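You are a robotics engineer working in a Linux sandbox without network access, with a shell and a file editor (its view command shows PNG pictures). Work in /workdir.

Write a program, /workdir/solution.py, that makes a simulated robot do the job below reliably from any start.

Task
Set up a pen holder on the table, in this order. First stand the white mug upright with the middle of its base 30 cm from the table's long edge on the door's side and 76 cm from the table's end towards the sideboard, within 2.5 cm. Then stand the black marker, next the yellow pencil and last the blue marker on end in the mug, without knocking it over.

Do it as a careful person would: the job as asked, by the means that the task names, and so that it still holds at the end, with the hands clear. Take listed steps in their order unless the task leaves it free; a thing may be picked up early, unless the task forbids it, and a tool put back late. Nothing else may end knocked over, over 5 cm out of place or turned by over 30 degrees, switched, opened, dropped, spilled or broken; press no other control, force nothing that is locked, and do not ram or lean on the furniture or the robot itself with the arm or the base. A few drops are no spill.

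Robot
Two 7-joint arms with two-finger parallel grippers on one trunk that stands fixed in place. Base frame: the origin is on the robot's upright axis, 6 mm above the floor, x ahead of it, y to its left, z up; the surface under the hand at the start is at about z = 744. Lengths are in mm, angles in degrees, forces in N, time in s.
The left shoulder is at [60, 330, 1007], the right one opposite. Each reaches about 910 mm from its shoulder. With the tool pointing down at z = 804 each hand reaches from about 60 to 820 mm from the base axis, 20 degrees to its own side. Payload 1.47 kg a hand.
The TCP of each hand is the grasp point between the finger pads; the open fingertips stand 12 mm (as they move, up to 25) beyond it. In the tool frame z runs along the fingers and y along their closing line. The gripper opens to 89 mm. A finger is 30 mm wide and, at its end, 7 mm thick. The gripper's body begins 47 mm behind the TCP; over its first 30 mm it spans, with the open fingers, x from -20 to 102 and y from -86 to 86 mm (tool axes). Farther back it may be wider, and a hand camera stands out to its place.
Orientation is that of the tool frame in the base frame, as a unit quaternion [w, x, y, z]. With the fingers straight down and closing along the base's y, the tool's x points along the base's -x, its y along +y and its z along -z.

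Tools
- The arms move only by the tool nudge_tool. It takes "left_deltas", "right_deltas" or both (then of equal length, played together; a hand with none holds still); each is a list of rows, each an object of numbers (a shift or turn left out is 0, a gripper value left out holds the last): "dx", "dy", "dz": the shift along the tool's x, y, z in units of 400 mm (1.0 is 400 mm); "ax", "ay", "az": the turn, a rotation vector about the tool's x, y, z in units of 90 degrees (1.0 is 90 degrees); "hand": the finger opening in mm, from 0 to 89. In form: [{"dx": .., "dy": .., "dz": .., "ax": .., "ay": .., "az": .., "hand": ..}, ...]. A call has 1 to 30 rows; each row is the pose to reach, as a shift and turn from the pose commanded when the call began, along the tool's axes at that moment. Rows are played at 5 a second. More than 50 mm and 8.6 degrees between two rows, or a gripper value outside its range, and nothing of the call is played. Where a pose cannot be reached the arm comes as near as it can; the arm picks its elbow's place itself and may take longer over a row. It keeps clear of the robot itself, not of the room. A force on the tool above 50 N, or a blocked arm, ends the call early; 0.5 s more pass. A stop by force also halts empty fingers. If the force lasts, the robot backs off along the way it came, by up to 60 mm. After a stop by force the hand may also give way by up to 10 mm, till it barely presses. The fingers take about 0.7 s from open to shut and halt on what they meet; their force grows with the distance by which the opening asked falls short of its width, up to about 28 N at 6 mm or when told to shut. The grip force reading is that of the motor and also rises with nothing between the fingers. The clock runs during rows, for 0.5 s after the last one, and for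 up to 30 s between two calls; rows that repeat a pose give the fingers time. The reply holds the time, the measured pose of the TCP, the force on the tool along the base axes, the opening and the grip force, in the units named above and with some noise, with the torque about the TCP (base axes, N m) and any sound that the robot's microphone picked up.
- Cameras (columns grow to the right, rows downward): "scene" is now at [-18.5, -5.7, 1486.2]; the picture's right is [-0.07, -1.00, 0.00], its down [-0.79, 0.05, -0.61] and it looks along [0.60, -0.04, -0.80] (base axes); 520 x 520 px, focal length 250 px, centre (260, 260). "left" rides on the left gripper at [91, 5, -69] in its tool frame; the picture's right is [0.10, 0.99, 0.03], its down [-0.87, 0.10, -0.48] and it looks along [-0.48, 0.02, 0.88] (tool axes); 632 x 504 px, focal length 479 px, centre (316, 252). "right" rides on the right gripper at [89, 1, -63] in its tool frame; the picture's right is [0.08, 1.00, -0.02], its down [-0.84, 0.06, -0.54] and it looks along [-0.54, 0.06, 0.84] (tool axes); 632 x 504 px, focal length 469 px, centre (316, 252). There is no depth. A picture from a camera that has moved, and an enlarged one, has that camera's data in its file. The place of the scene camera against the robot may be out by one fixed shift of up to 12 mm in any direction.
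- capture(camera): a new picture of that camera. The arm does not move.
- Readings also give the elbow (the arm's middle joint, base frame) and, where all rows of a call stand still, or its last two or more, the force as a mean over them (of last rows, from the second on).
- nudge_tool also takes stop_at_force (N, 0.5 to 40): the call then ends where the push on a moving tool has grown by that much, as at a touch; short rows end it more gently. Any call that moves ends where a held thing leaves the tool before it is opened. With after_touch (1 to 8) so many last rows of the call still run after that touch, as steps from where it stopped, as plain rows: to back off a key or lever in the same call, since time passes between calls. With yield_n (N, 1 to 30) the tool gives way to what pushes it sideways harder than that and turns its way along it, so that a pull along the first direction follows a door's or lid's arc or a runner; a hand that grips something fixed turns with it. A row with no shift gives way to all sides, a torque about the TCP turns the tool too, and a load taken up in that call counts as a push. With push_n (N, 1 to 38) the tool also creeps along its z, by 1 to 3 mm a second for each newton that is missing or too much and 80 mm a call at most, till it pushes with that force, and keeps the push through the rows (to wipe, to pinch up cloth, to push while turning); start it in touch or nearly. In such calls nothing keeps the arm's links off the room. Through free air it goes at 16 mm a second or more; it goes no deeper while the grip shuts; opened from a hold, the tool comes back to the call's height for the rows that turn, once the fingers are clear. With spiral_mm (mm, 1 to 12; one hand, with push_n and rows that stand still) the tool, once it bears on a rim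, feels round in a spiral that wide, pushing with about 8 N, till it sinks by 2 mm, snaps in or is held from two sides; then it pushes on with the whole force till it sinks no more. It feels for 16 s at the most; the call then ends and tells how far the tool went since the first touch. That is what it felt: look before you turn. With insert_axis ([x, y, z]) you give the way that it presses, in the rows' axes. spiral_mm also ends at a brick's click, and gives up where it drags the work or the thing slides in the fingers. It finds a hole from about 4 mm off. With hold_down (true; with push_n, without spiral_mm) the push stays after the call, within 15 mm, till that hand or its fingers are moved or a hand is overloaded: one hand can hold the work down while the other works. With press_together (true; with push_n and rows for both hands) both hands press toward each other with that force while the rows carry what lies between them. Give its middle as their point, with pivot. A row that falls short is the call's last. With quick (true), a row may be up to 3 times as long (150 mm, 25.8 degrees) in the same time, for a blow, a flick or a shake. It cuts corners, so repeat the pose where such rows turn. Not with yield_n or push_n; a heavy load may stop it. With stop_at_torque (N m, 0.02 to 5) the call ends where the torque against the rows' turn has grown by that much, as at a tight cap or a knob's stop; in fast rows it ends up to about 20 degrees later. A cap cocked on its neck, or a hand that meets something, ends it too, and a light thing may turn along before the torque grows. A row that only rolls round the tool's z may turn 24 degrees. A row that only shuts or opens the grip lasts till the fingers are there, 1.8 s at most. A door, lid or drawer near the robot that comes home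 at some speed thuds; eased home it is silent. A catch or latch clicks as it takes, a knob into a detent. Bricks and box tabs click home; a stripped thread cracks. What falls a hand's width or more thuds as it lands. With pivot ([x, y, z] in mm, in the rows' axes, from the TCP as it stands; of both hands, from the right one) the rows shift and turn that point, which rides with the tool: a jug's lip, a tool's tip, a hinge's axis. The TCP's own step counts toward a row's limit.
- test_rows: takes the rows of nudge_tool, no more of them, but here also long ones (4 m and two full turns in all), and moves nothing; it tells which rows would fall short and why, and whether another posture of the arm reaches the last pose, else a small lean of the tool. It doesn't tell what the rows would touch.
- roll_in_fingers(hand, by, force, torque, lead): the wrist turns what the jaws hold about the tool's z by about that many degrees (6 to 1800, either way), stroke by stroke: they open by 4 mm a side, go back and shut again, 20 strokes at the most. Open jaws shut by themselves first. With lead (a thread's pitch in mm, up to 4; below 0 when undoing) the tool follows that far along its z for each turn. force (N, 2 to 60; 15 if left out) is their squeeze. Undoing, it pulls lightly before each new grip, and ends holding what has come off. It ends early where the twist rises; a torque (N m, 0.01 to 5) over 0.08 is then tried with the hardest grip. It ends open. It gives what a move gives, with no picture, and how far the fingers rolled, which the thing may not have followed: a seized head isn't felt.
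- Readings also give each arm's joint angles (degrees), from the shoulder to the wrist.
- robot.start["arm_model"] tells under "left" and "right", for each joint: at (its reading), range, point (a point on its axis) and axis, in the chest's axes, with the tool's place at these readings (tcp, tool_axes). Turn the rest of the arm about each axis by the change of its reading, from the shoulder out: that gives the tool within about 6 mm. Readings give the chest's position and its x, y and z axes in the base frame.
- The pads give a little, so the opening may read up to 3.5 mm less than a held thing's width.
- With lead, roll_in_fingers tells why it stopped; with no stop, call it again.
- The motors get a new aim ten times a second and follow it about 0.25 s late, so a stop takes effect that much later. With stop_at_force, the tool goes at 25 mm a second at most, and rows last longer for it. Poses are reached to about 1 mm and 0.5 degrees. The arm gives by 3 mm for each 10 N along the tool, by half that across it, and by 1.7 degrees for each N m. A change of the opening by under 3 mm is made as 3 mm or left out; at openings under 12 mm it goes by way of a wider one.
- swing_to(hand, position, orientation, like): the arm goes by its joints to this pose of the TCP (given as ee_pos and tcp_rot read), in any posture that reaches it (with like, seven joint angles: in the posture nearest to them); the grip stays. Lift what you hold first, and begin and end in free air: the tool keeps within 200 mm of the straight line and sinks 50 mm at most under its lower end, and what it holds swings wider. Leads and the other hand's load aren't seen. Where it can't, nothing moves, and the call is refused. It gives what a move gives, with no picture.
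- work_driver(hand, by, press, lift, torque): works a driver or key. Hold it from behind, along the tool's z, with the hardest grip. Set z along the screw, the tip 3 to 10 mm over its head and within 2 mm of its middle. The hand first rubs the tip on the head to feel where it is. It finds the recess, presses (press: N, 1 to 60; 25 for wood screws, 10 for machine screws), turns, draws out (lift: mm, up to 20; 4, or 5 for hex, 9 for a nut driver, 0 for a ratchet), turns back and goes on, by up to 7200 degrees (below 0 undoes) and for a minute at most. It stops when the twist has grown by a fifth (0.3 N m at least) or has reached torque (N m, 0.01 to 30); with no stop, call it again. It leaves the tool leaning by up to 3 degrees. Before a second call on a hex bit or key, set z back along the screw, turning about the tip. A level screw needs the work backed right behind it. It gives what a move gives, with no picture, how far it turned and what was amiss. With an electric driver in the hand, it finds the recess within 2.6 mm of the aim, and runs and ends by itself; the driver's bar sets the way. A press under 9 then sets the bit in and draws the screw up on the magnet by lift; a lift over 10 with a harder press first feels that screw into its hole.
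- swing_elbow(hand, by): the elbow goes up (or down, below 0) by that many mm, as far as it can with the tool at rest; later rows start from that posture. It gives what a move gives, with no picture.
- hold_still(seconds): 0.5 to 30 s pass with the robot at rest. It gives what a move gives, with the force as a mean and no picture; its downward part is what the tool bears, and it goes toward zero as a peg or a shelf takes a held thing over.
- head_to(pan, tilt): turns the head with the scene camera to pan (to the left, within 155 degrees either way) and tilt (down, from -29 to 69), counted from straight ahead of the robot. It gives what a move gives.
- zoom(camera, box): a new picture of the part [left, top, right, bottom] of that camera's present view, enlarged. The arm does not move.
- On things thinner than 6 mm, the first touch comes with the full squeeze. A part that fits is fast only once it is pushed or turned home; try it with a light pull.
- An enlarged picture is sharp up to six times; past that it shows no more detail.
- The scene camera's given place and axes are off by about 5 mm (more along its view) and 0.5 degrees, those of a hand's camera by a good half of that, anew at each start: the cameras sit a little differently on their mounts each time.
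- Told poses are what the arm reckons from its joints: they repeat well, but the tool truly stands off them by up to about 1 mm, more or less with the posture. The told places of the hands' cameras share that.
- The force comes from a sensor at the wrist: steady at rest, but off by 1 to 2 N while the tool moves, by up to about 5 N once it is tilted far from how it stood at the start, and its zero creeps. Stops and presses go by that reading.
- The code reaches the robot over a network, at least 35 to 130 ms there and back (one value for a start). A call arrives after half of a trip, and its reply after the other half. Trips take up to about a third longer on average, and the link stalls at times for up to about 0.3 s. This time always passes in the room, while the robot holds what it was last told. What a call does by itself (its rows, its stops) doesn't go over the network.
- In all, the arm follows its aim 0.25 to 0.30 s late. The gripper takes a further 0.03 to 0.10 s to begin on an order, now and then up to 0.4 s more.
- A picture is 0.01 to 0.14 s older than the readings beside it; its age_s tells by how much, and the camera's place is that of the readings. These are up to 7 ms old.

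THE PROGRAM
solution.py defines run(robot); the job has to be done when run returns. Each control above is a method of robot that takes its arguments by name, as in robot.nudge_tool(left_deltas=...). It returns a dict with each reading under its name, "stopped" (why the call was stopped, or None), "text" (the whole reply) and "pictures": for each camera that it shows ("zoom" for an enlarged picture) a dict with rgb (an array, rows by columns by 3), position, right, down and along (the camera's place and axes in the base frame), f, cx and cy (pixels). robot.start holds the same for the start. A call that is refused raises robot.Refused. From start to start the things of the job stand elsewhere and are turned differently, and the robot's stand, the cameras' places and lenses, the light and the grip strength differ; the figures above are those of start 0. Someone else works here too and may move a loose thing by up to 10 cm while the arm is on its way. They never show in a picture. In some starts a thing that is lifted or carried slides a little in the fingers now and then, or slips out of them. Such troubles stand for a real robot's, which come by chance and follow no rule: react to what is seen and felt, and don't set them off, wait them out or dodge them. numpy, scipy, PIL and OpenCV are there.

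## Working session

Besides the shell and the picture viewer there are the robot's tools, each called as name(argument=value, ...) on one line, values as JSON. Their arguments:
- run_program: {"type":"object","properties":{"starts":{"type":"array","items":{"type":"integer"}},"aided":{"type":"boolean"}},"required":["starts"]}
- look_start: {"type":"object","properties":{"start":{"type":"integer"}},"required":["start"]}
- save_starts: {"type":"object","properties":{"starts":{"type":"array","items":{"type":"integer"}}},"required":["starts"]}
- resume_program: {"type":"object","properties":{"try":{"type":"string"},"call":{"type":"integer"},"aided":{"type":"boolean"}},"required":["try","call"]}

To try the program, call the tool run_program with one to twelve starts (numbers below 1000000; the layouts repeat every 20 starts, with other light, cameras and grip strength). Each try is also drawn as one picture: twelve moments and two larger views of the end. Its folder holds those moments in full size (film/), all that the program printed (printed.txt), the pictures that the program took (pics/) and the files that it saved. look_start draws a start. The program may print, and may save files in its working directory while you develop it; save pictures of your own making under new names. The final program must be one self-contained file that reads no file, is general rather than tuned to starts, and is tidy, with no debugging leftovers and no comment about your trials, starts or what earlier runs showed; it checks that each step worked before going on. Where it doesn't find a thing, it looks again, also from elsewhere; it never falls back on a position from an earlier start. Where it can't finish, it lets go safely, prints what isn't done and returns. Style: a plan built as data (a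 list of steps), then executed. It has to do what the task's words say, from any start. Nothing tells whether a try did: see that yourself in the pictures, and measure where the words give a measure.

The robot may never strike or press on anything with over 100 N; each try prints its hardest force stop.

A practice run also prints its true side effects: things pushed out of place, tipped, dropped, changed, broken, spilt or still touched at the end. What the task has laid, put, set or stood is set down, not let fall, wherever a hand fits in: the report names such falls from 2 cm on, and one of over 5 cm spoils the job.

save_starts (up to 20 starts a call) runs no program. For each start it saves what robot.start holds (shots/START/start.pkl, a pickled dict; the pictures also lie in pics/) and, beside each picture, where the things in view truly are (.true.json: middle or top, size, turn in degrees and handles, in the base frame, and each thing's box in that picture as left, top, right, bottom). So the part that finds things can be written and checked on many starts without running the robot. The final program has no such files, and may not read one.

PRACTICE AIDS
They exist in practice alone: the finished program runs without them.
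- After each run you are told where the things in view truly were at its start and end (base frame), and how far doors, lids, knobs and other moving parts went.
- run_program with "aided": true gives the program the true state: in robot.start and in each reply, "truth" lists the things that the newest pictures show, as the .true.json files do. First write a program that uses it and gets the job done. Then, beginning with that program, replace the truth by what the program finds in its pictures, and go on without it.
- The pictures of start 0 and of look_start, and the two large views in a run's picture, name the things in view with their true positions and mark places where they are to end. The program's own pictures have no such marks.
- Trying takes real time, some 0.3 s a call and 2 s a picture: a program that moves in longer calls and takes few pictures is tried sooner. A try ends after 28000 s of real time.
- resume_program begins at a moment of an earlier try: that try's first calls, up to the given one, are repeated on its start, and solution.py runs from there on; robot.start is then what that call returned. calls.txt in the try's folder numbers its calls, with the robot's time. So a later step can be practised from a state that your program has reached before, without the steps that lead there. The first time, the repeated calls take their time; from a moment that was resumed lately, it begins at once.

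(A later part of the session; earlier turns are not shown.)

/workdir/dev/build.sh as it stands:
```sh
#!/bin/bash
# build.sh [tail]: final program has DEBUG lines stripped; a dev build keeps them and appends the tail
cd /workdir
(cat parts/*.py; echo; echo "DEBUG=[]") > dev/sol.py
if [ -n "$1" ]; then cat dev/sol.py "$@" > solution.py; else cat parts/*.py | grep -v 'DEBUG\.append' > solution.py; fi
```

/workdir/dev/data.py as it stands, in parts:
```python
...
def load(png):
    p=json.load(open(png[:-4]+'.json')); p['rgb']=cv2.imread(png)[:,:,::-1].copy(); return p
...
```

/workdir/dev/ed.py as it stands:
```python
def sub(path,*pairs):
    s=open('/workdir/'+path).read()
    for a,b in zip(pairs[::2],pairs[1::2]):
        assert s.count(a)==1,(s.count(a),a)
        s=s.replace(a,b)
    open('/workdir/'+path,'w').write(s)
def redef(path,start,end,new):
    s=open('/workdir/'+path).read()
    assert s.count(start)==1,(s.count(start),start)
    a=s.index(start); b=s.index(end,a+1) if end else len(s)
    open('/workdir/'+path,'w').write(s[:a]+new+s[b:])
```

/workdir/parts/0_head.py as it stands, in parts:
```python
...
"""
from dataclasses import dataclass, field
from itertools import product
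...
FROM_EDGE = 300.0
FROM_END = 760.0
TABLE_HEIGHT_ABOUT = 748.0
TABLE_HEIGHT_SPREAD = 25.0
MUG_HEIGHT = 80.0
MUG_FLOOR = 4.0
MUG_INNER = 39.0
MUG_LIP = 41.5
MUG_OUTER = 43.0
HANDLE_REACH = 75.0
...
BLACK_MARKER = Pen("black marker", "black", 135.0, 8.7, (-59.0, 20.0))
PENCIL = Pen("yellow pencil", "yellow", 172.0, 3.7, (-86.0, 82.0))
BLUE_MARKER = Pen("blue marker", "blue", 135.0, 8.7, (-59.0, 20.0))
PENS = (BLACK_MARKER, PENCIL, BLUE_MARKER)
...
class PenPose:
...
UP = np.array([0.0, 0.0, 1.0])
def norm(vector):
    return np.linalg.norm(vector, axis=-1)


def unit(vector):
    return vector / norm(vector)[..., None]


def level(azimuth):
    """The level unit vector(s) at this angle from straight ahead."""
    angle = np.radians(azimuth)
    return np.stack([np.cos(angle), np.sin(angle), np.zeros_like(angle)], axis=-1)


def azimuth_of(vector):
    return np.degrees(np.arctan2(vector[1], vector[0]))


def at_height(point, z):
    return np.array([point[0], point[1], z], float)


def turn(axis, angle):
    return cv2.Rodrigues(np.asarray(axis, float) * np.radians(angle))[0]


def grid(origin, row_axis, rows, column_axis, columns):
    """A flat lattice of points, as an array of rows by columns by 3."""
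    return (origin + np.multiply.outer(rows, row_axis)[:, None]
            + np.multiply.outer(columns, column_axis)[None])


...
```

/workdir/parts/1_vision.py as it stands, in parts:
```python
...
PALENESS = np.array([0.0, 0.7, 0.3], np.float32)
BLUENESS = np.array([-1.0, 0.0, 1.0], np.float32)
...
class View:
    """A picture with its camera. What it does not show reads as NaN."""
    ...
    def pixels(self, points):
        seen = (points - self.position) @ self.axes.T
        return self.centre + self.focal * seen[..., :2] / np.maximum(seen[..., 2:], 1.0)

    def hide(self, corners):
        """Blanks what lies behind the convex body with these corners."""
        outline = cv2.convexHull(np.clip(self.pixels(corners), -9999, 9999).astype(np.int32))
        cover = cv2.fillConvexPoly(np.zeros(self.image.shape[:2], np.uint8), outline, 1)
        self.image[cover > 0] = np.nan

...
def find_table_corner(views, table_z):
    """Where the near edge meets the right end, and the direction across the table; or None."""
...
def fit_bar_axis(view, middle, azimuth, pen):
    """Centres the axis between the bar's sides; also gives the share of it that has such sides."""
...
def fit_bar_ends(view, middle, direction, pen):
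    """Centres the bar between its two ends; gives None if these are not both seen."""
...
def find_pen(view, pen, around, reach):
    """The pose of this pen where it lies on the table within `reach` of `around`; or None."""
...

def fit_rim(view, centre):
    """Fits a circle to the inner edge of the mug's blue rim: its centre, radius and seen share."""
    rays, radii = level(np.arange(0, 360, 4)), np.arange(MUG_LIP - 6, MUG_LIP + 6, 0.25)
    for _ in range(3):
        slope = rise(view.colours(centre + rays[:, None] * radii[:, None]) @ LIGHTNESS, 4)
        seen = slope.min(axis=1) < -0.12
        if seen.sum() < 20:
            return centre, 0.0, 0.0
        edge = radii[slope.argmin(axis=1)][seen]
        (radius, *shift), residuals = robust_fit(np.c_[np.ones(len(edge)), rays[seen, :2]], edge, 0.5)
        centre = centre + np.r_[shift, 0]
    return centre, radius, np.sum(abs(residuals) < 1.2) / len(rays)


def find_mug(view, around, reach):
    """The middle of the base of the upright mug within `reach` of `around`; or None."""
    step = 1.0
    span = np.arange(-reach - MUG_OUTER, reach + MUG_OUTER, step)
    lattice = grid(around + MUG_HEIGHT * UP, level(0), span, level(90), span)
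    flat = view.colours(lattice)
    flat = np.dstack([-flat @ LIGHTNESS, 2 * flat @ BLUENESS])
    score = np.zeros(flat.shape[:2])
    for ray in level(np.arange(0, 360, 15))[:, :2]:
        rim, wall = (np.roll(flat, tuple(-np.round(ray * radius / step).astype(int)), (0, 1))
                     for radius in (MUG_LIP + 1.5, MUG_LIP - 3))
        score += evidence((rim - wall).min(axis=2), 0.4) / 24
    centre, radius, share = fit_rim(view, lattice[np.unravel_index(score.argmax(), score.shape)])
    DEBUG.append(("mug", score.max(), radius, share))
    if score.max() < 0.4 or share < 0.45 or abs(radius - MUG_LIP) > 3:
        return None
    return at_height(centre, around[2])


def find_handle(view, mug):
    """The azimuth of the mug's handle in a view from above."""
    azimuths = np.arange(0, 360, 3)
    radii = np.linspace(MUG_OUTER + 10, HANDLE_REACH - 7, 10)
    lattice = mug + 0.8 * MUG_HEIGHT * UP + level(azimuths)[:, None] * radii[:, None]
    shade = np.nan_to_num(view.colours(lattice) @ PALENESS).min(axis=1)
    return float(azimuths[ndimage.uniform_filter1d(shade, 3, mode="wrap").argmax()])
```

```bash
cd /workdir/parts && cat > 2_arm.py <<'E'
# ---------------------------------------------------------------- the robot

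FINGERTIP = 25.0
TOUCH_FORCE = 3.0


class Setback(Exception):
    """A step did not go as planned; it may be tried again."""


def tool_axes(heading, slant):
    """Fingers down, then raised by `slant` towards `heading`; the camera is on that side."""
    ahead, (cos, sin, _) = level(heading), level(slant)
    x, z = cos * ahead + sin * UP, sin * ahead - cos * UP
    return np.column_stack([x, np.cross(z, x), z])


class Chain:
    """The kinematics of one arm."""

    LEVER = 300.0

    def __init__(self, start, name):
        model = start["arm_model"][name]
        chest, chest_axes = np.array(start["chest position"]), np.array(start["chest axes"])
        self.rest = np.array(model["at"])
        self.points = np.array(model["point"]) @ chest_axes + chest
        self.axes = unit(np.array(model["axis"]) @ chest_axes)
        self.tcp = np.array(model["tcp"]) @ chest_axes + chest
        self.tool = Rotation.from_matrix((np.array(model["tool_axes"]) @ chest_axes).T).as_matrix()
        self.low, self.high = (np.array(model["range"]) + [8, -8]).T
        # The elbow stays a little bent, and the wrist does not fold the camera onto the forearm.
        self.low[3], self.low[5], self.high[5] = 18, -40, 140

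    def forward(self, joints):
        """The tool's place and axes, and each joint's point and axis."""
        rotation, shift = np.eye(3), np.zeros(3)
        points, axes = np.zeros((7, 3)), np.zeros((7, 3))
        for i in range(7):
            points[i], axes[i] = rotation @ self.points[i] + shift, rotation @ self.axes[i]
            rotation = rotation @ turn(self.axes[i], joints[i] - self.rest[i])
            shift = points[i] - rotation @ self.points[i]
        return rotation @ self.tcp + shift, rotation @ self.tool, points, axes

    def solve(self, place, tool, seed):
        """Joint angles near `seed` for a pose, with the upper arm hardly twisted; or None."""
        joints = np.array(seed, float)
        for _ in range(40):
            at, turned, points, axes = self.forward(joints)
            error = np.r_[place - at, self.LEVER * cv2.Rodrigues(tool @ turned.T)[0].ravel()]
            jacobian = np.vstack([np.cross(axes, at - points).T, self.LEVER * axes.T])
            pull = np.clip(joints, self.low, self.high) - joints
            stiffness = np.where(pull != 0, 3600.0, 0.0)
            pull[2], stiffness[2] = -joints[2], 16.0
            change = np.degrees(np.linalg.solve(
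                jacobian.T @ jacobian + np.diag(stiffness + 4 + 0.3 * error @ error),
                jacobian.T @ error + stiffness * np.radians(pull)))
            if abs(change).max() < 0.1:
                break
            joints += change * min(1.0, 20 / abs(change).max())
        in_range = (joints > self.low - 3).all() and (joints < self.high + 3).all()
        return joints if in_range and norm(error) < 2 else None

    def postures(self, place, tool):
        """The distinct elbow-up postures that reach a pose."""
        to_wrist = place - 240 * tool[:, 2] - self.points[0]
        found = []
        for forearm_twist in (0, 90, -90) if norm(to_wrist) < 730 else ():
            seed = np.array([azimuth_of(to_wrist) * np.sign(self.axes[0, 2]), 10, 0, 100,
                             forearm_twist, 55, 0])
            _, turned, _, axes = self.forward(seed)
            seed[6] = azimuth_of([turned[:, 1] @ tool[:, 1], np.cross(turned[:, 1], tool[:, 1]) @ axes[6]])
            joints = self.solve(place, tool, seed)
            if joints is not None and all(abs(joints - other).max() > 10 for other in found):
                found.append(joints)
        return found

    @staticmethod
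    def strain(joints):
        """How awkward a posture is: twisted, stretched, with a straight wrist or near a limit."""
        _, _, upper, elbow, forearm, wrist, roll = joints
        excess = [abs(upper), 45 - elbow, elbow - 160, abs(forearm) - 115, 20 - wrist, abs(roll) - 115]
        return 0.2 * np.maximum(excess, 0).sum()


class Link:
    """Passes calls on to the robot and keeps its newest readings."""

    def __init__(self, robot):
        self.robot = robot
        self.readings = dict(robot.start)

    def call(self, control, **arguments):
        try:
            reply = getattr(self.robot, control)(**arguments)
        except self.robot.Refused as refusal:
            raise Setback(f"{control} was refused: {refusal}") from refusal
        self.readings.update(reply)
        return reply


class Hand:
    """One arm with its gripper and camera."""

    def __init__(self, link, name):
        self.link, self.name = link, name
        self.side = 1 if name == "left" else -1
        self.chain = Chain(link.readings, name)
        self.load = None
        view = View(link.readings["pictures"][name])
        self.lens = self.axes.T @ (view.position - self.place)
        self.lens_axes = Rotation.from_matrix(self.axes.T @ view.axes.T).as_matrix()

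    def reading(self, what):
        return np.array(self.link.readings[f"{self.name}_{what}"], float)

    @property
    def place(self):
        return self.reading("ee_pos")

    @property
    def axes(self):
        return Rotation.from_quat(np.roll(self.reading("tcp_rot"), -1)).as_matrix()

    @property
    def joints(self):
        return self.reading("joint angles")

    @property
    def opening(self):
        return float(self.reading("gripper_width"))

    def glide(self, place, axes=None, step=25.0, stop_at_force=None):
        """Moves the tool in a straight line by `step` a row; tells whether it was stopped."""
        shift = self.axes.T @ (place - self.place)
        twist = np.zeros(3)
        if axes is not None:
            twist = Rotation.from_matrix(self.axes.T @ axes).as_rotvec(degrees=True)
        count = int(np.clip(np.ceil(max(norm(shift) / step, norm(twist) / 5)), 1, 30))
        whole = np.r_[shift / 400, twist / 90]
        rows = [dict(zip(("dx", "dy", "dz", "ax", "ay", "az"), (whole * k / count).tolist()))
                for k in range(1, count + 1)]
        guard = {} if stop_at_force is None else {"stop_at_force": stop_at_force}
        return bool(self.link.call("nudge_tool", **{f"{self.name}_deltas": rows}, **guard)["stopped"])

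    def swing(self, joints):
        place, axes, _, _ = self.chain.forward(joints)
        orientation = np.roll(Rotation.from_matrix(axes).as_quat(), 1)
        return bool(self.link.call("swing_to", hand=self.name, position=place.tolist(),
                                   orientation=orientation.tolist(), like=joints.tolist())["stopped"])

    def grip(self, opening):
        if abs(opening - self.opening) > 2:
            self.link.call("nudge_tool", **{f"{self.name}_deltas": [{"hand": float(opening)}] * 3})

    def look(self):
        """A picture from the hand's camera, with the fingers blanked."""
        view = View(self.link.call("capture", camera=self.name)["pictures"][self.name])
        profile = [(-1, FINGERTIP + 2), (9, FINGERTIP + 2), (34, -12), (44, -45), (-1, -45)]
        for side in (1, -1):
            finger = [(x, side * (self.opening / 2 + y), z) for y, z in profile for x in (-18, 18)]
            view.hide(self.place + np.array(finger) @ self.axes.T)
        return view

    def body(self, joints, opening, load=None):
        """Balls (x, y, z, radius) that fill the fingers, the hand, the arm and the load."""
        place, axes, points, _ = self.chain.forward(joints)
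        finger = [(x, 3.5, z, 4) for x in (-11, 0, 11) for z in (21, 12)]
        finger += [(-7, 8, -2, 9), (7, 8, -2, 9), (0, 18, -20, 17), (0, 25, -45, 20)]
        balls = [(x, side * (opening / 2 + y), z, r) for x, y, z, r in finger for side in (1, -1)]
        balls += [(0, 20, -82, 36), (0, -20, -82, 36), (0, 0, -125, 44), (0, 0, -175, 44),
                  (0, 0, -235, 55), (60, 0, -115, 25), (*(self.lens - 12 * self.lens_axes[:, 2]), 27)]
        balls = np.array(balls if load is None else [*balls, *load.balls()], float)
        balls[:, :3] = place + balls[:, :3] @ axes.T
        forearm = np.c_[np.linspace(points[3], points[5], 5), np.full(5, 70.0)]
        return np.vstack([balls, forearm])


@dataclass
class Load:
    """What a hand holds: a round thing from `foot` to `top`, in the tool's frame."""
    name: str
    foot: np.ndarray
    top: np.ndarray
    radius: float

    def balls(self):
        inset = self.radius * unit(self.top - self.foot)
        return np.c_[np.linspace(self.foot + inset, self.top - inset, 12), np.full(12, self.radius)]


E
cat > 3_scene.py <<'E'
# ---------------------------------------------------------------- the workplace

class Clutter:
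    """A map of where the table is not bare."""

    CELL = 3.0

    def __init__(self, corner, across):
        self.cells = grid(corner, across, np.arange(12.0, 600.0, self.CELL),
                          np.cross(UP, across), np.arange(30.0, 1480.0, self.CELL))
        self.covered = np.zeros(self.cells.shape[:2], bool)

    def update(self, view):
        colours = view.colours(self.cells)
        seen = np.isfinite(colours[..., 0])
        if seen.any():
            unlike_wood = colours - np.median(colours[seen], axis=0)
            thing = (unlike_wood @ PALENESS > 0.62) | (unlike_wood @ BLUENESS > 0.7)
            self.covered[seen] = ndimage.binary_opening(thing, np.ones((2, 2)))[seen]

    def erase(self, start, end, radius):
        along = np.clip((self.cells - start) @ (end - start) / max(norm(end - start) ** 2, 1), 0, 1)
        self.covered &= norm((self.cells - start - along[..., None] * (end - start))[..., :2]) > radius

    def posts(self):
        """Upright posts (x, y, top, radius) over the clutter; wider things are taken as taller."""
        depth = ndimage.distance_transform_edt(self.covered) * self.CELL
        spine = self.covered & (depth > ndimage.maximum_filter(depth, 3) - 0.9 * self.CELL)
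        radius = depth[spine]
        height = np.interp(radius, [0, 18, 50], [0, 32, 130])
        return np.c_[self.cells[spine] + np.outer(height, UP), radius]


def gap(balls, posts):
    """The least distance between any of the balls and any of the posts."""
    beside = norm(balls[:, None, :2] - posts[None, :, :2]) - posts[:, 3]
    above = balls[:, None, 2] - posts[:, 2]
    distance = np.hypot(np.maximum(beside, 0), np.maximum(above, 0)) + np.maximum(beside, above).clip(max=0)
    return (distance - balls[:, 3:]).min(initial=np.inf)


class Workplace:
    """The robot, what it knows of the table, and its ways to move and look about there."""

    def __init__(self, robot):
        self.link = Link(robot)
        self.hands = self.left, self.right = Hand(self.link, "left"), Hand(self.link, "right")
        self.table_z = TABLE_HEIGHT_ABOUT
        self.goal = self.across = self.clutter = None
        self.mug = self.handle = None
        self.standing = {}

    def on_table(self, x, y):
        return np.array([x, y, self.table_z], float)

    def mug_posts(self):
        if self.mug is None:
            return np.zeros((0, 4))
        top = self.mug + MUG_HEIGHT * UP
        posts = [(*(top + (MUG_INNER + MUG_OUTER) / 2 * ray), 3) for ray in level(np.arange(0, 360, 10))]
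        if self.handle is not None:
            posts += [(*(top + reach * level(self.handle)), 8) for reach in (50, 59, 68)]
        return np.array(posts)

    def pen_posts(self):
        posts = [np.c_[np.linspace(foot, top, 10), np.full(10, pen.radius)]
                 for pen, (foot, top) in self.standing.items()]
        return np.vstack([np.zeros((0, 4)), *posts])

    def clutter_posts(self):
        return np.zeros((0, 4)) if self.clutter is None else self.clutter.posts()

    def posts(self):
        return np.vstack([self.clutter_posts(), self.mug_posts(), self.pen_posts()])

    def headroom(self, hand, joints, posts):
        balls = hand.body(joints, hand.opening, hand.load)
        return min(gap(balls, posts), (balls[:, 2] - balls[:, 3]).min() - self.table_z)

    def route(self, hand, target):
        """Postures that lead to `target` along the lowest way that keeps clear of everything."""
        start, posts = hand.joints, self.posts()
        here, there = hand.chain.forward(start)[0], hand.chain.forward(target)[0]
        wanted = min(35, self.headroom(hand, start, posts) - 4, self.headroom(hand, target, posts) - 4)
        legs = int(max(abs(target - start).max() / 70, norm(there - here) / 330)) + 1
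        best, best_room = None, -np.inf
        for lift in (0, 40, 80, 130, 190, 260):
            stops = [start]
            for share in np.linspace(0, 1, legs + 1)[slice(None) if lift else slice(1, -1)]:
                joints = start + share * (target - start)
                raised = hand.chain.solve(here + share * (there - here) + lift * UP,
                                          hand.chain.forward(joints)[1], joints)
                stops.append(joints if raised is None else raised)
            stops.append(target)
            room = min(self.headroom(hand, joints, posts) for one, other in zip(stops, stops[1:])
                       for joints in np.linspace(one, other, 9)[1:])
            if room > best_room:
                best, best_room = stops[1:], room
            if room >= wanted:
                break
        DEBUG.append(("route", hand.name, lift, legs, wanted, best_room))
        if best_room < min(wanted, 0):
            raise Setback(f"the {hand.name} arm has no clear way")
        return best

    def travel(self, hand, target):
        for joints in self.route(hand, target):
            if abs(joints - hand.joints).max() > 1:
                stopped = hand.swing(joints)
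                check_hold(hand)
                if stopped:
                    raise Setback(f"the {hand.name} arm was stopped on its way")

    def park(self, *hands):
        """Takes arms to their own sides, out of the other's way and of the head camera's view."""
        for hand in hands:
            place = self.on_table(280, 600 * hand.side) + 310 * UP
            if norm(place - hand.place) > 40:
                postures = hand.chain.postures(place, tool_axes(50 * hand.side, 0))
                self.travel(hand, min(postures, key=Chain.strain))

    def other(self, hand):
        return self.left if hand is self.right else self.right

    def nearest_hand(self, point):
        return self.left if point[1] > 0 else self.right

    def look_at(self, hand, point, height=330.0, aside=(0.0, 0.0, 0.0)):
        """A picture of a point of the table from above it, or as nearly so as the arm reaches."""
        self.park(self.other(hand))
        outward = azimuth_of(point - hand.chain.points[0])
        for setback in (0, 60, 120, 180, 260):
            lens = point + aside + height * UP - setback * level(outward)
            along = unit(point - 0.14 * height * level(outward) - lens)
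            right = unit(np.cross(along, level(outward)))
            axes = np.column_stack([right, np.cross(along, right), along]) @ hand.lens_axes.T
            postures = hand.chain.postures(lens - axes @ hand.lens, axes)
            if postures:
                self.travel(hand, min(postures, key=Chain.strain))
                hand.grip(89)
                return hand.look()
        raise Setback("a place to look at is out of reach")

    def head_views(self, points, width):
        """Enlarged pictures of the head camera, each showing about `width` round a point."""
        whole = View(self.link.call("capture", camera="scene")["pictures"]["scene"])
        size = whole.image.shape[0]
        for point in points:
            half = whole.focal * width / 2 / ((point - whole.position) @ whole.axes[2])
            middle = np.clip(whole.pixels(point), half, size - half)
            box = np.r_[middle - half, middle + half].astype(int).tolist()
            yield View(self.link.call("zoom", camera="scene", box=box)["pictures"]["zoom"])

    def note_clutter(self, view):
        """Maps what a view shows on the table, but for the mug, whose shape is known."""
        view = copy.deepcopy(view)
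        if self.mug is not None:
            ring = level(np.arange(0, 360, 30))
            reach = MUG_OUTER + 6 if self.handle is not None else HANDLE_REACH + 10
            view.hide(np.vstack([self.mug + reach * ring + z * UP for z in (0, MUG_HEIGHT)]))
            for *top, radius in np.vstack([self.mug_posts(), self.pen_posts()]):
                view.hide(np.vstack([at_height(top, z) + (radius + 8) * ring for z in (self.table_z, top[2])]))
        self.clutter.update(view)

    def search(self, name, find):
        """Looks over the table for a thing: by the head camera, and failing that by the hands'."""
        self.park(*self.hands)
        left = np.cross(UP, self.across)
        points = [self.goal - 70 * self.across + offset * left for offset in (-370, 370, 0)]
        views = list(self.head_views(points, 680))
        for view, point in zip(views[::-1], points[::-1]):
            found = find(view, point, 300)
            if found is not None:
                return found, views
        for depth, offset in product((-170, 60), (0, 260, -260, 500, -500)):
            point = self.goal + depth * self.across + offset * left
            found = find(self.look_at(self.nearest_hand(point), point, height=420), point, 260)
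            if found is not None:
                return found, views
        raise Setback(f"the {name} is not to be seen")


def check_hold(hand):
    """Raises a setback if the fingers have lost their load."""
    if hand.load is not None and hand.opening < 2:
        name, hand.load = hand.load.name, None
        raise Setback(f"the {name} is not in the fingers")


E
cat > 4_steps.py <<'E'
# ---------------------------------------------------------------- the table

def measure_corner(work, views):
    found = find_table_corner(views, work.table_z)
    if found is None:
        return False
    corner, work.across = found
    work.goal = corner + FROM_EDGE * work.across + FROM_END * np.cross(UP, work.across)
    work.clutter = Clutter(corner, work.across)
    return True


def bare_spot(work, around, spread, room):
    """The point near `around` with the most bare table round it, of which `room` is enough."""
    posts = work.posts()
    span = np.linspace(-spread, spread, 11)
    spots = grid(around, work.across, span, np.cross(UP, work.across), span).reshape(-1, 3)

    def merit(spot):
        from_edge = FROM_EDGE + (spot - work.goal) @ work.across
        return min(gap(np.r_[spot, 0][None], posts), from_edge, room) - 0.05 * norm(spot - around)

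    return max(spots, key=merit)


def feel_table(work, hand):
    """Finds the table's height by touching a bare spot with the fingertips."""
    around = work.goal - 100 * work.across
    work.note_clutter(work.look_at(hand, around, height=400))
    spot = bare_spot(work, around, 90, 130) + FINGERTIP * UP
    axes = tool_axes(azimuth_of(spot - hand.chain.points[0]), 0)
    postures = hand.chain.postures(spot + 100 * UP, axes)
    if not postures:
        raise Setback("no bare spot of the table is within reach")
    hand.grip(20)
    work.travel(hand, min(postures, key=Chain.strain))
    if (hand.glide(spot + TABLE_HEIGHT_SPREAD * UP, axes, stop_at_force=4)
            or not hand.glide(spot - TABLE_HEIGHT_SPREAD * UP, axes, 1.5, TOUCH_FORCE + 1)):
        raise Setback("the table was not felt at a likely height")
    work.table_z = hand.place[2] - FINGERTIP
    hand.glide(spot + 100 * UP, axes)


def measure_table(work):
    """Finds the table's height, its near edge and its right end, and so the mug's place."""
    work.link.call("head_to", pan=0, tilt=52)
    views = [work.look_at(work.nearest_hand((0, y)), work.on_table(430, y), height=420)
             for y in (40, -720)]
    spare_points = [(400, -300), (500, -850), (480, -600), (400, 300)]
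    while not measure_corner(work, views):
        if not spare_points:
            raise Setback("the table's edges are not to be seen")
        point = work.on_table(*spare_points.pop(0))
        views.append(work.look_at(work.nearest_hand(point), point, height=420))
    feel_table(work, work.nearest_hand(work.goal))
    if not measure_corner(work, views):
        raise Setback("the table's edges are not to be seen")


# ---------------------------------------------------------------- the mug

MUG_OPENING = 32.0
MUG_TOLERANCE = 10.0


def look_at_mug(work, hand):
    """Measures the mug from above, where it was last known to be; gives the view or None."""
    for _ in range(3):
        expected = work.mug
        view = work.look_at(hand, expected)
        work.mug = find_mug(view, expected, 150)
        if work.mug is None:
            break
        if norm(work.mug - expected) < 35:
            work.handle = find_handle(view, work.mug)
            work.clutter.erase(work.mug, work.mug, MUG_OUTER + 15)
            work.note_clutter(view)
            return view
    work.mug = work.handle = None
    return None


def locate_mug(work, hand=None):
    """Measures the mug, searching for it if need be."""
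    view = None if work.mug is None else look_at_mug(work, hand or work.nearest_hand(work.mug))
    if view is None:
        work.mug, views = work.search("mug", find_mug)
        for seen in views:
            work.note_clutter(seen)
        view = look_at_mug(work, hand or work.nearest_hand(work.mug))
    if view is None:
        raise Setback("the mug is not where it was seen")
    return view


def plan_mug_grip(work):
    """A pinch of the rim that suits both places: hand, posture above it, pose, and the turn."""
    clutter = work.clutter_posts()
    own = np.vstack([work.mug_posts()[-3:], work.pen_posts()])
    best, best_merit = None, -np.inf
    for hand, bearing, side, slant in product(work.hands, range(-60, 61, 20), (90, -90), (12, 24, 36)):
        shoulder = hand.chain.points[0]
        heading = azimuth_of(work.mug - shoulder) + bearing
        axes = tool_axes(heading, slant)
        offset = (MUG_LIP - 1) * level(heading + side) + (MUG_HEIGHT - 12) * UP - 8 * axes[:, 2]
        picks = hand.chain.postures(work.mug + offset, axes)
        if not picks:
            continue
        pick = min(picks, key=Chain.strain)
        above = hand.chain.solve(work.mug + offset + 70 * UP, axes, pick)
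        room = gap(hand.body(pick, MUG_OPENING), np.vstack([clutter, own]))
        for twist in (0, 25, -25) if above is not None else ():
            put = hand.chain.solve(work.goal + turn(UP, twist) @ offset + 70 * UP, turn(UP, twist) @ axes, pick)
            if put is None:
                continue
            handle = work.goal + (HANDLE_REACH - 10) * level(work.handle + twist) + 40 * UP
            balls = np.vstack([hand.body(put, MUG_OPENING) - [0, 0, 70, 0], [*handle, 10]])
            merit = (min(room, 20) + min(gap(balls, clutter), 20) - Chain.strain(pick) - Chain.strain(put)
                     - 0.15 * abs(slant - 22) - 0.03 * abs(twist) - 0.02 * abs(bearing))
            if merit > best_merit:
                best, best_merit = (hand, above, offset, axes, turn(UP, twist)), merit
                DEBUG.append(("muggrip", hand.name, bearing, side, slant, twist, room, merit))
    if best is None:
        raise Setback("the mug is out of reach")
    return best


def plan_mug_way(work, twist):
    """A point to carry the mug by, and the height that this way needs."""
    posts = work.clutter_posts()
    shape = [(np.zeros(3), MUG_OUTER)]
    shape += [(spin @ level(work.handle) * (HANDLE_REACH - 12), 12) for spin in (np.eye(3), twist)]
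    sideways = unit(np.cross(UP, work.goal - work.mug))
    ways = []
    for detour in range(-150, 151, 30):
        via = (work.mug + work.goal) / 2 + detour * sideways
        if detour and (work.goal - via) @ work.across > FROM_EDGE - 90:
            continue
        track = np.vstack([np.linspace(work.mug, via, 12), np.linspace(via, work.goal, 12)])
        height = 0.0
        for offset, radius in shape:
            beside = norm((track + offset)[:, None, :2] - posts[None, :, :2]).min(axis=0) - posts[:, 3]
            height = max(height, (posts[beside < radius + 10, 2] - work.table_z).max(initial=0))
        ways.append((height + 0.05 * abs(detour), via, max(30.0, height + 18)))
    return min(ways, key=lambda way: way[0])[1:]


def set_down(hand, place, axes, opening):
    """Lowers the load towards `place` until it bears on something, and lets go."""
    if not hand.glide(place + 12 * UP, axes, 3.0, TOUCH_FORCE):
        hand.glide(place - 12 * UP, axes, 1.5, TOUCH_FORCE)
    hand.grip(opening)
    hand.load = None


def move_mug(work):
    hand, above, offset, axes, twist = plan_mug_grip(work)
    via, height = plan_mug_way(work, twist)
    DEBUG.append(("mugway", via, height))
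    work.park(work.other(hand))
    hand.grip(MUG_OPENING)
    work.travel(hand, above)
    mug = find_mug(hand.look(), work.mug, 30)
    if mug is None or norm(mug - work.mug) > 14:
        raise Setback("the mug has been moved")
    hand.glide(mug + offset + 40 * UP, axes, 15.0)
    if hand.glide(mug + offset, axes, 4.0, TOUCH_FORCE):
        raise Setback("the fingers met something at the mug's rim")
    hand.grip(0)
    hand.load = Load("mug", axes.T @ -offset, axes.T @ (MUG_HEIGHT * UP - offset), MUG_OUTER)
    for point, spin, step in ((mug, np.eye(3), 8.0), (via, np.eye(3), 16.0), (work.goal, twist, 16.0)):
        check_hold(hand)
        stopped = hand.glide(point + spin @ offset + height * UP, spin @ axes, step)
        work.mug = at_height(hand.place + hand.axes @ hand.load.foot, work.table_z)
        check_hold(hand)
        if stopped:
            raise Setback("the mug met something on its way")
    set_down(hand, work.goal + twist @ offset, twist @ axes, MUG_OPENING)
    hand.glide(hand.place + 70 * UP, step=15.0)


def place_mug(work):
    """Stands the mug on its place, unless it is there, and sees that it is."""
    locate_mug(work)
    if norm(work.mug - work.goal) > MUG_TOLERANCE:
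        work.note_clutter(work.look_at(work.nearest_hand(work.mug), (work.mug + 2 * work.goal) / 3, 400))
        move_mug(work)
        locate_mug(work)
    if norm(work.mug - work.goal) > MUG_TOLERANCE:
        raise Setback("the mug stands beside its place")


# ---------------------------------------------------------------- the pens

# The centre of the rounded fingertip corner that is lowest in a slanted grip, and its radius.
FINGER_CORNER = np.array([-13.0, 0.0, FINGERTIP - 2])
CORNER_RADIUS = 2.5
GRIP_FROM_TOP = 22.0


def pen_opening(pen):
    return 2 * pen.radius + 18


def pen_ends(pen, pose):
    return pose.middle - pose.to_head * pen.length / 2, pose.middle + pose.to_head * pen.length / 2


def pinch_place(work, pen, pose, to_foot, axes):
    """Where the tool is when its fingertips touch the table beside the pen's top end."""
    spot = pose.middle - to_foot * (pen.length / 2 - GRIP_FROM_TOP)
    return at_height(spot, work.table_z + CORNER_RADIUS) - axes @ FINGER_CORNER


def plan_pen_grip(work, pen, pose, hands):
    """A grip near one end of a lying pen: hand, posture above it, sign of the foot, and slant."""
    work.clutter.erase(*pen_ends(pen, pose), pen.radius + 9)
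    posts = work.posts()
    best, best_merit = None, -np.inf
    for hand, sign, slant in product(hands, (1, -1), (15, 27, 40)):
        axes = tool_axes(azimuth_of(sign * pose.to_head), slant)
        place = pinch_place(work, pen, pose, sign * pose.to_head, axes)
        for pick in hand.chain.postures(place, axes):
            above = hand.chain.solve(place + 100 * UP, axes, pick)
            if above is None:
                continue
            room = gap(hand.body(pick, pen_opening(pen)), posts)
            merit = (min(room, 20) + 2 * min(room, 5) - max(Chain.strain(pick), Chain.strain(above))
                     - 0.4 * abs(slant - 27) + 0.01 * hand.side * place[1])
            if merit > best_merit:
                best, best_merit = (hand, above, sign, slant), merit
                DEBUG.append(("pengrip", hand.name, sign, slant, room, merit, pick.round()))
    if best is None:
        raise Setback(f"the {pen.name} is out of reach")
    return best


def look_at_pen(work, hand, pen, pose):
    """Measures a lying pen from above, following it if it has been moved."""
    for _ in range(3):
        expected = at_height(pose.middle, work.table_z)
        view = work.look_at(hand, expected, height=360)
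        pose = find_pen(view, pen, expected, 140)
        if pose is None:
            break
        if norm(pose.middle - expected) < 50:
            work.note_clutter(view)
            return pose
    raise Setback(f"the {pen.name} is not where it was seen")


def pick_pen(work, hand, pen, pose):
    hand, above, sign, slant = plan_pen_grip(work, pen, pose, [hand])
    hand.grip(pen_opening(pen))
    work.travel(hand, above)
    for height in (30, 10):
        pose = track_pen(hand.look(), pen, pose)
        if pose is None:
            raise Setback(f"the {pen.name} has been moved")
        axes = tool_axes(azimuth_of(sign * pose.to_head), slant)
        place = pinch_place(work, pen, pose, sign * pose.to_head, axes)
        if hand.glide(place + height * UP, axes, 5.0, TOUCH_FORCE):
            raise Setback(f"the hand met something above the {pen.name}")
    hand.glide(place - 4 * UP, axes, 1.2, TOUCH_FORCE)
    DEBUG.append(("touch", hand.place - place))
    if hand.place[2] > place[2] + 3.5:
        raise Setback(f"the fingers did not get down beside the {pen.name}")
    hand.grip(0)
    top, foot = ((end - hand.place) @ hand.axes * [1, 0, 1] for end in pen_ends(pen, pose)[::sign])
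    hand.load = Load(pen.name, foot, top, pen.radius)
    check_hold(hand)
    DEBUG.append(("held", hand.look()))
    hand.glide(place + 45 * UP, axes, 10.0)
    check_hold(hand)


def stance(work, pen, side, lean):
    """The foot of a pen that leans on the mug's rim at azimuth `side`, and the turn from upright."""
    from_middle = MUG_INNER - pen.radius - RIM_GAP - (MUG_HEIGHT - MUG_FLOOR) * np.tan(np.radians(lean))
    return work.mug + from_middle * level(side) + MUG_FLOOR * UP, turn(level(side + 90), lean)


RIM_GAP = 1.5
LEAN = {BLACK_MARKER: 10, PENCIL: 8, BLUE_MARKER: 10}
SIDE = {BLACK_MARKER: 0, PENCIL: -90, BLUE_MARKER: 180}


def plan_insertion(work, hand, pen):
    """The tool's pose with the pen standing in the mug, and the posture high above that."""
    to_foot = unit(hand.load.foot - hand.load.top)
    slant = np.degrees(np.arctan2(to_foot[2], to_foot[0]))
    fixed = np.vstack([work.clutter_posts(), work.mug_posts()])
    pens = work.pen_posts()
    foot, tilt = stance(work, pen, SIDE[pen], LEAN[pen])
    best, best_merit = None, -np.inf
    for heading in range(-120, 121, 15):
        axes = tilt @ tool_axes(heading + 180, slant - 90)
        place = foot - axes @ hand.load.foot
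        for down in hand.chain.postures(place, axes):
            above = hand.chain.solve(place + 110 * UP, axes, down)
            if above is None:
                continue
            body = hand.body(down, pen_opening(pen))
            room = min(gap(body, fixed), (body[:, 2] - body[:, 3]).min() - work.table_z - 20)
            merit = (min(room, 15) + 2 * min(room, 3) + min(gap(body, pens), 20)
                     - max(Chain.strain(down), Chain.strain(above)) - 0.01 * abs(above - hand.joints).max())
            if merit > best_merit:
                best, best_merit = (above, place, axes), merit
                DEBUG.append(("insert", heading, room, gap(body, pens), merit, down.round()))
    if best is None:
        raise Setback(f"the {pen.name} cannot be turned upright over the mug")
    return best


def insert_pen(work, hand, pen):
    above, place, axes = plan_insertion(work, hand, pen)
    work.travel(hand, above)
    DEBUG.append(("held", hand.look()))
    hand.glide(place + 95 * UP, axes, 10.0)
    if not hand.glide(place + 10 * UP, axes, 3.0, 2.0):
        hand.glide(place - 10 * UP, axes, 1.2, 2.0)
    check_hold(hand)
    DEBUG.append(("floor", hand.place - place))
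    if hand.place[2] > place[2] + 15:
        raise Setback(f"the {pen.name} met something above the mug's floor")
    work.standing[pen] = [hand.place + hand.axes @ end for end in (hand.load.foot, hand.load.top)]
    hand.grip(2 * pen.radius + 10)
    hand.load = None
    back = -level(azimuth_of(axes[:, 2]))
    hand.glide(hand.place + 45 * back + 20 * UP, step=8.0)
    hand.glide(hand.place + 20 * back + 80 * UP)


def stand_pen(work, pen):
    pose, views = work.search(pen.name, lambda view, point, reach: find_pen(view, pen, point, reach))
    for view in views:
        work.note_clutter(view)
    hand = plan_pen_grip(work, pen, pose, work.hands)[0]
    locate_mug(work, hand)
    pick_pen(work, hand, pen, look_at_pen(work, hand, pen, pose))
    insert_pen(work, hand, pen)
    DEBUG.append(("inmug", locate_mug(work, hand), work.look_at(hand, work.mug + 60 * UP, 240, 200 * level(180 - 50 * hand.side))))


def free_hands(work):
    for hand in work.hands:
        if hand.place[2] < work.table_z + 150:
            if hand.load is None:
                hand.grip(max(hand.opening, 25))
            hand.glide(hand.place + 100 * UP, step=12.0)


E
cat > 5_plan.py <<'E'
# ---------------------------------------------------------------- the plan

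@dataclass(frozen=True)
class Step:
    aim: str
    action: Callable
    arguments: tuple = ()
    attempts: int = 5


PLAN = [
    Step("measure the table", measure_table, attempts=3),
    Step("stand the mug on its place", place_mug),
    *(Step(f"stand the {pen.name} in the mug", stand_pen, (pen,)) for pen in PENS),
]


def carry_out(work, step):
    """Tries a step until it has worked; tells whether it did."""
    for _ in range(step.attempts):
        try:
            step.action(work, *step.arguments)
            return True
        except Setback as setback:
            print(f"{step.aim}: {setback}")
            free_hands(work)
    return False


def run(robot):
    work = Workplace(robot)
    for index, step in enumerate(PLAN):
        if not carry_out(work, step):
            print("Not done:", "; ".join(left.aim for left in PLAN[index:]))
            break
    work.park(*work.hands)
E
cd ../dev; python3 - <<'E'
from ed import *
P='parts/1_vision.py'
sub('parts/0_head.py','from dataclasses import dataclass, field','import copy\nfrom dataclasses import dataclass')
sub(P,'def fit_rim(','''def track_pen(view, pen, pose):
    """Refines a lying pen's pose in a close view; gives None if it no longer lies there."""
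    offset = np.mean(pen.light_part)
    expected = pose.middle + offset * pose.to_head
    middle, direction, soundness = fit_bar_axis(view, expected, azimuth_of(pose.to_head), pen)
    centred = fit_bar_ends(view, middle, direction, pen)
    DEBUG.append(("track", soundness, middle - expected, centred is not None and centred - middle))
    if soundness < 0.55 or direction @ pose.to_head < np.cos(np.radians(6)):
        return None
    return PenPose((middle if centred is None else centred) - offset * direction, direction)


def fit_rim(''')
redef(P,'    centre, radius, share = fit_rim(view, lattice[','def find_handle','''    best, best_match = None, 0.95
    for _ in range(3):
        row, column = np.unravel_index(score.argmax(), score.shape)
        centre, radius, share = fit_rim(view, lattice[row, column])
        in_view = np.isfinite(view.colours(centre + MUG_LIP * level(np.arange(0, 360, 4))[None])).mean()
        match = (score[row, column] + share) / max(in_view, 0.6)
        DEBUG.append(("mug", score[row, column], radius, share, in_view, match))
        if match > best_match and abs(radius - MUG_LIP) < 3:
            best, best_match = at_height(centre, around[2]), match
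        cv2.circle(score, (int(column), int(row)), 20, 0, -1)
    return best


''')
E
cat > tail.py <<'E'

# ---- development logging
import pickle, time as _time
np.set_printoptions(precision=1, suppress=True)
_log=open('log.txt','w',buffering=1); _G={'views':[]}
def _f(x):
    return f'{x:.2f}' if isinstance(x,(float,np.floating)) else ('view%d'%x.n if isinstance(x,View) else str(x))
class _D:
    def append(s,x): _log.write('  '+' '.join(_f(v) for v in x)+'\n')
    def __getitem__(s,k): return (0,)
DEBUG=_D()
_print=print
def print(*a): _print(*a); _log.write('!! '+' '.join(map(str,a))+'\n')
_call=Link.call
def _c(self,control,**a):
    r=_call(self,control,**a)
    h=a.get('hand') or ('left' if 'left_deltas' in a else 'right' if 'right_deltas' in a else None)
    _G['n']=_G.get('n',0)+1
    s=f"{_G['n']} t{r['time']} {control} "
    if h:
        s+=f"{h} {r[h+'_ee_pos']} w{r[h+'_gripper_width']} F{r[h+'_contact_force']} q{np.round(r[h+'_joint angles'])}"
        if 'like' in a and abs(np.array(a['like'])-r[h+'_joint angles']).max()>15: s+=f" POSTURE wanted {np.round(a['like'])}"
    if r['stopped']: s+=' STOP '+('touch' if 'as much as was asked' in r['stopped'] else r['stopped'])
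    for k in r:
        if 'sound' in k or 'heard' in k or 'reach' in k: s+=f' NOTE {k}: {r[k]}'
    tr=[t for t in r.get('truth',[]) if t['name'] in('enamel mug','pencil','marker pen')]
    for cam,p in r.get('pictures',{}).items():
        w=_G['work']; s+=f" {cam} view{len(_G['views'])}"
        _G['views'].append(dict(cam=cam,pic={**p,'rgb':cv2.imencode('.png',p['rgb'])[1]},truth=tr,z=w.table_z,mug=w.mug,goal=w.goal,across=w.across,call=_G['n'],standing={k.name:v for k,v in w.standing.items() if isinstance(v,(list,tuple,np.ndarray))},loads={h.name:h.load and dict(vars(h.load)) for h in w.hands},read={k:v for k,v in r.items() if k.startswith(('left_','right_'))}))
        if tr: s+=' TRUE '+' '.join(f"{t['name'][:3]}{[int(v) for v in t['centre']]}y{t['yaw']:.0f}h{t['foot_top_z'][1]-t['foot_top_z'][0]:.0f}" for t in tr)
    _log.write(s+'\n'); return r
Link.call=_c
_vi=View.__init__
def _v(s,p): _vi(s,p); s.n=len(_G['views'])-1
View.__init__=_v
_wi=Workplace.__init__
def _w(s,r): _G['work']=s; _wi(s,r)
Workplace.__init__=_w
_run=run
def run(robot):
    try: _run(robot)
    finally:
        w=_G['work']; _log.write(f'END goal {w.goal} mug {w.mug} cpu {_time.process_time():.0f}\n')
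        pickle.dump(_G['views'],open('views.pkl','wb'))
E
./build.sh dev/tail.py; df -h /workdir | tail -1
```

```text
/dev/vda        252G  1.6G   80G   2% /
```

run_program(starts=[0], aided=true)

```text
start 0: the program crashed; ended at 11 s after 6 calls; force stops 0; side effects: none; picture: runs/008_start0/film.png
truly, at the start (base frame, mm): enamel mug middle [486.0, -273.0, 784.0], turned -11.0 degrees; table top top [807.0, -67.0, 744.0], turned -92.0 degrees; marker pen middle [429.0, 256.0, 753.0], turned -33.0 degrees; pencil middle [486.0, -23.0, 748.0], turned 0.0 degrees; marker pen middle [363.0, -284.0, 753.0], turned -100.0 degrees
truly, at the end (base frame, mm): enamel mug middle [486.0, -273.0, 784.0], turned -11.0 degrees; table top top [807.0, -67.0, 744.0], turned -92.0 degrees; marker pen middle [429.0, 256.0, 753.0], turned -33.0 degrees; pencil middle [486.0, -23.0, 748.0], turned 0.0 degrees; marker pen middle [363.0, -284.0, 753.0], turned -100.0 degrees; ruler middle [413.0, -566.0, 746.0], turned -72.0 degrees; lid middle [625.0, -770.0, 954.0], turned -55.0 degrees; water bottle middle [625.0, -770.0, 851.0], turned -55.0 degrees
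Traceback (most recent call last):
  File "solution.py", line 1173, in run
    try: _run(robot)
         ~~~~^^^^^^^
  File "solution.py", line 1127, in run
    if not carry_out(work, step):
           ~~~~~~~~~^^^^^^^^^^^^
  File "solution.py", line 1116, in carry_out
    step.action(work, *step.arguments)
    ~~~~~~~~~~~^^^^^^^^^^^^^^^^^^^^^^^
  File "solution.py", line 789, in measure_table
    views = [work.look_at(work.nearest_hand((0, y)), work.on_table(430, y), height=420)
             ~~~~~~~~~~~~^^^^^^^^^^^^^^^^^^^^^^^^^^^^^^^^^^^^^^^^^^^^^^^^^^^^^^^^^^^^^^
  File "solution.py", line 694, in look_at
    return hand.look()
           ~~~~~~~~~^^
  File "solution.py", line 520, in look
    view = View(self.link.call("capture", camera=self.name)["pictures"][self.name])
                ~~~~~~~~~~~~~~^^^^^^^^^^^^^^^^^^^^^^^^^^^^^
  File "solution.py", line 1151, in _c
    s=f"{_G['n']} t{r['time']} {control} "
                    ~^^^^^^^^
KeyError: 'time'
```

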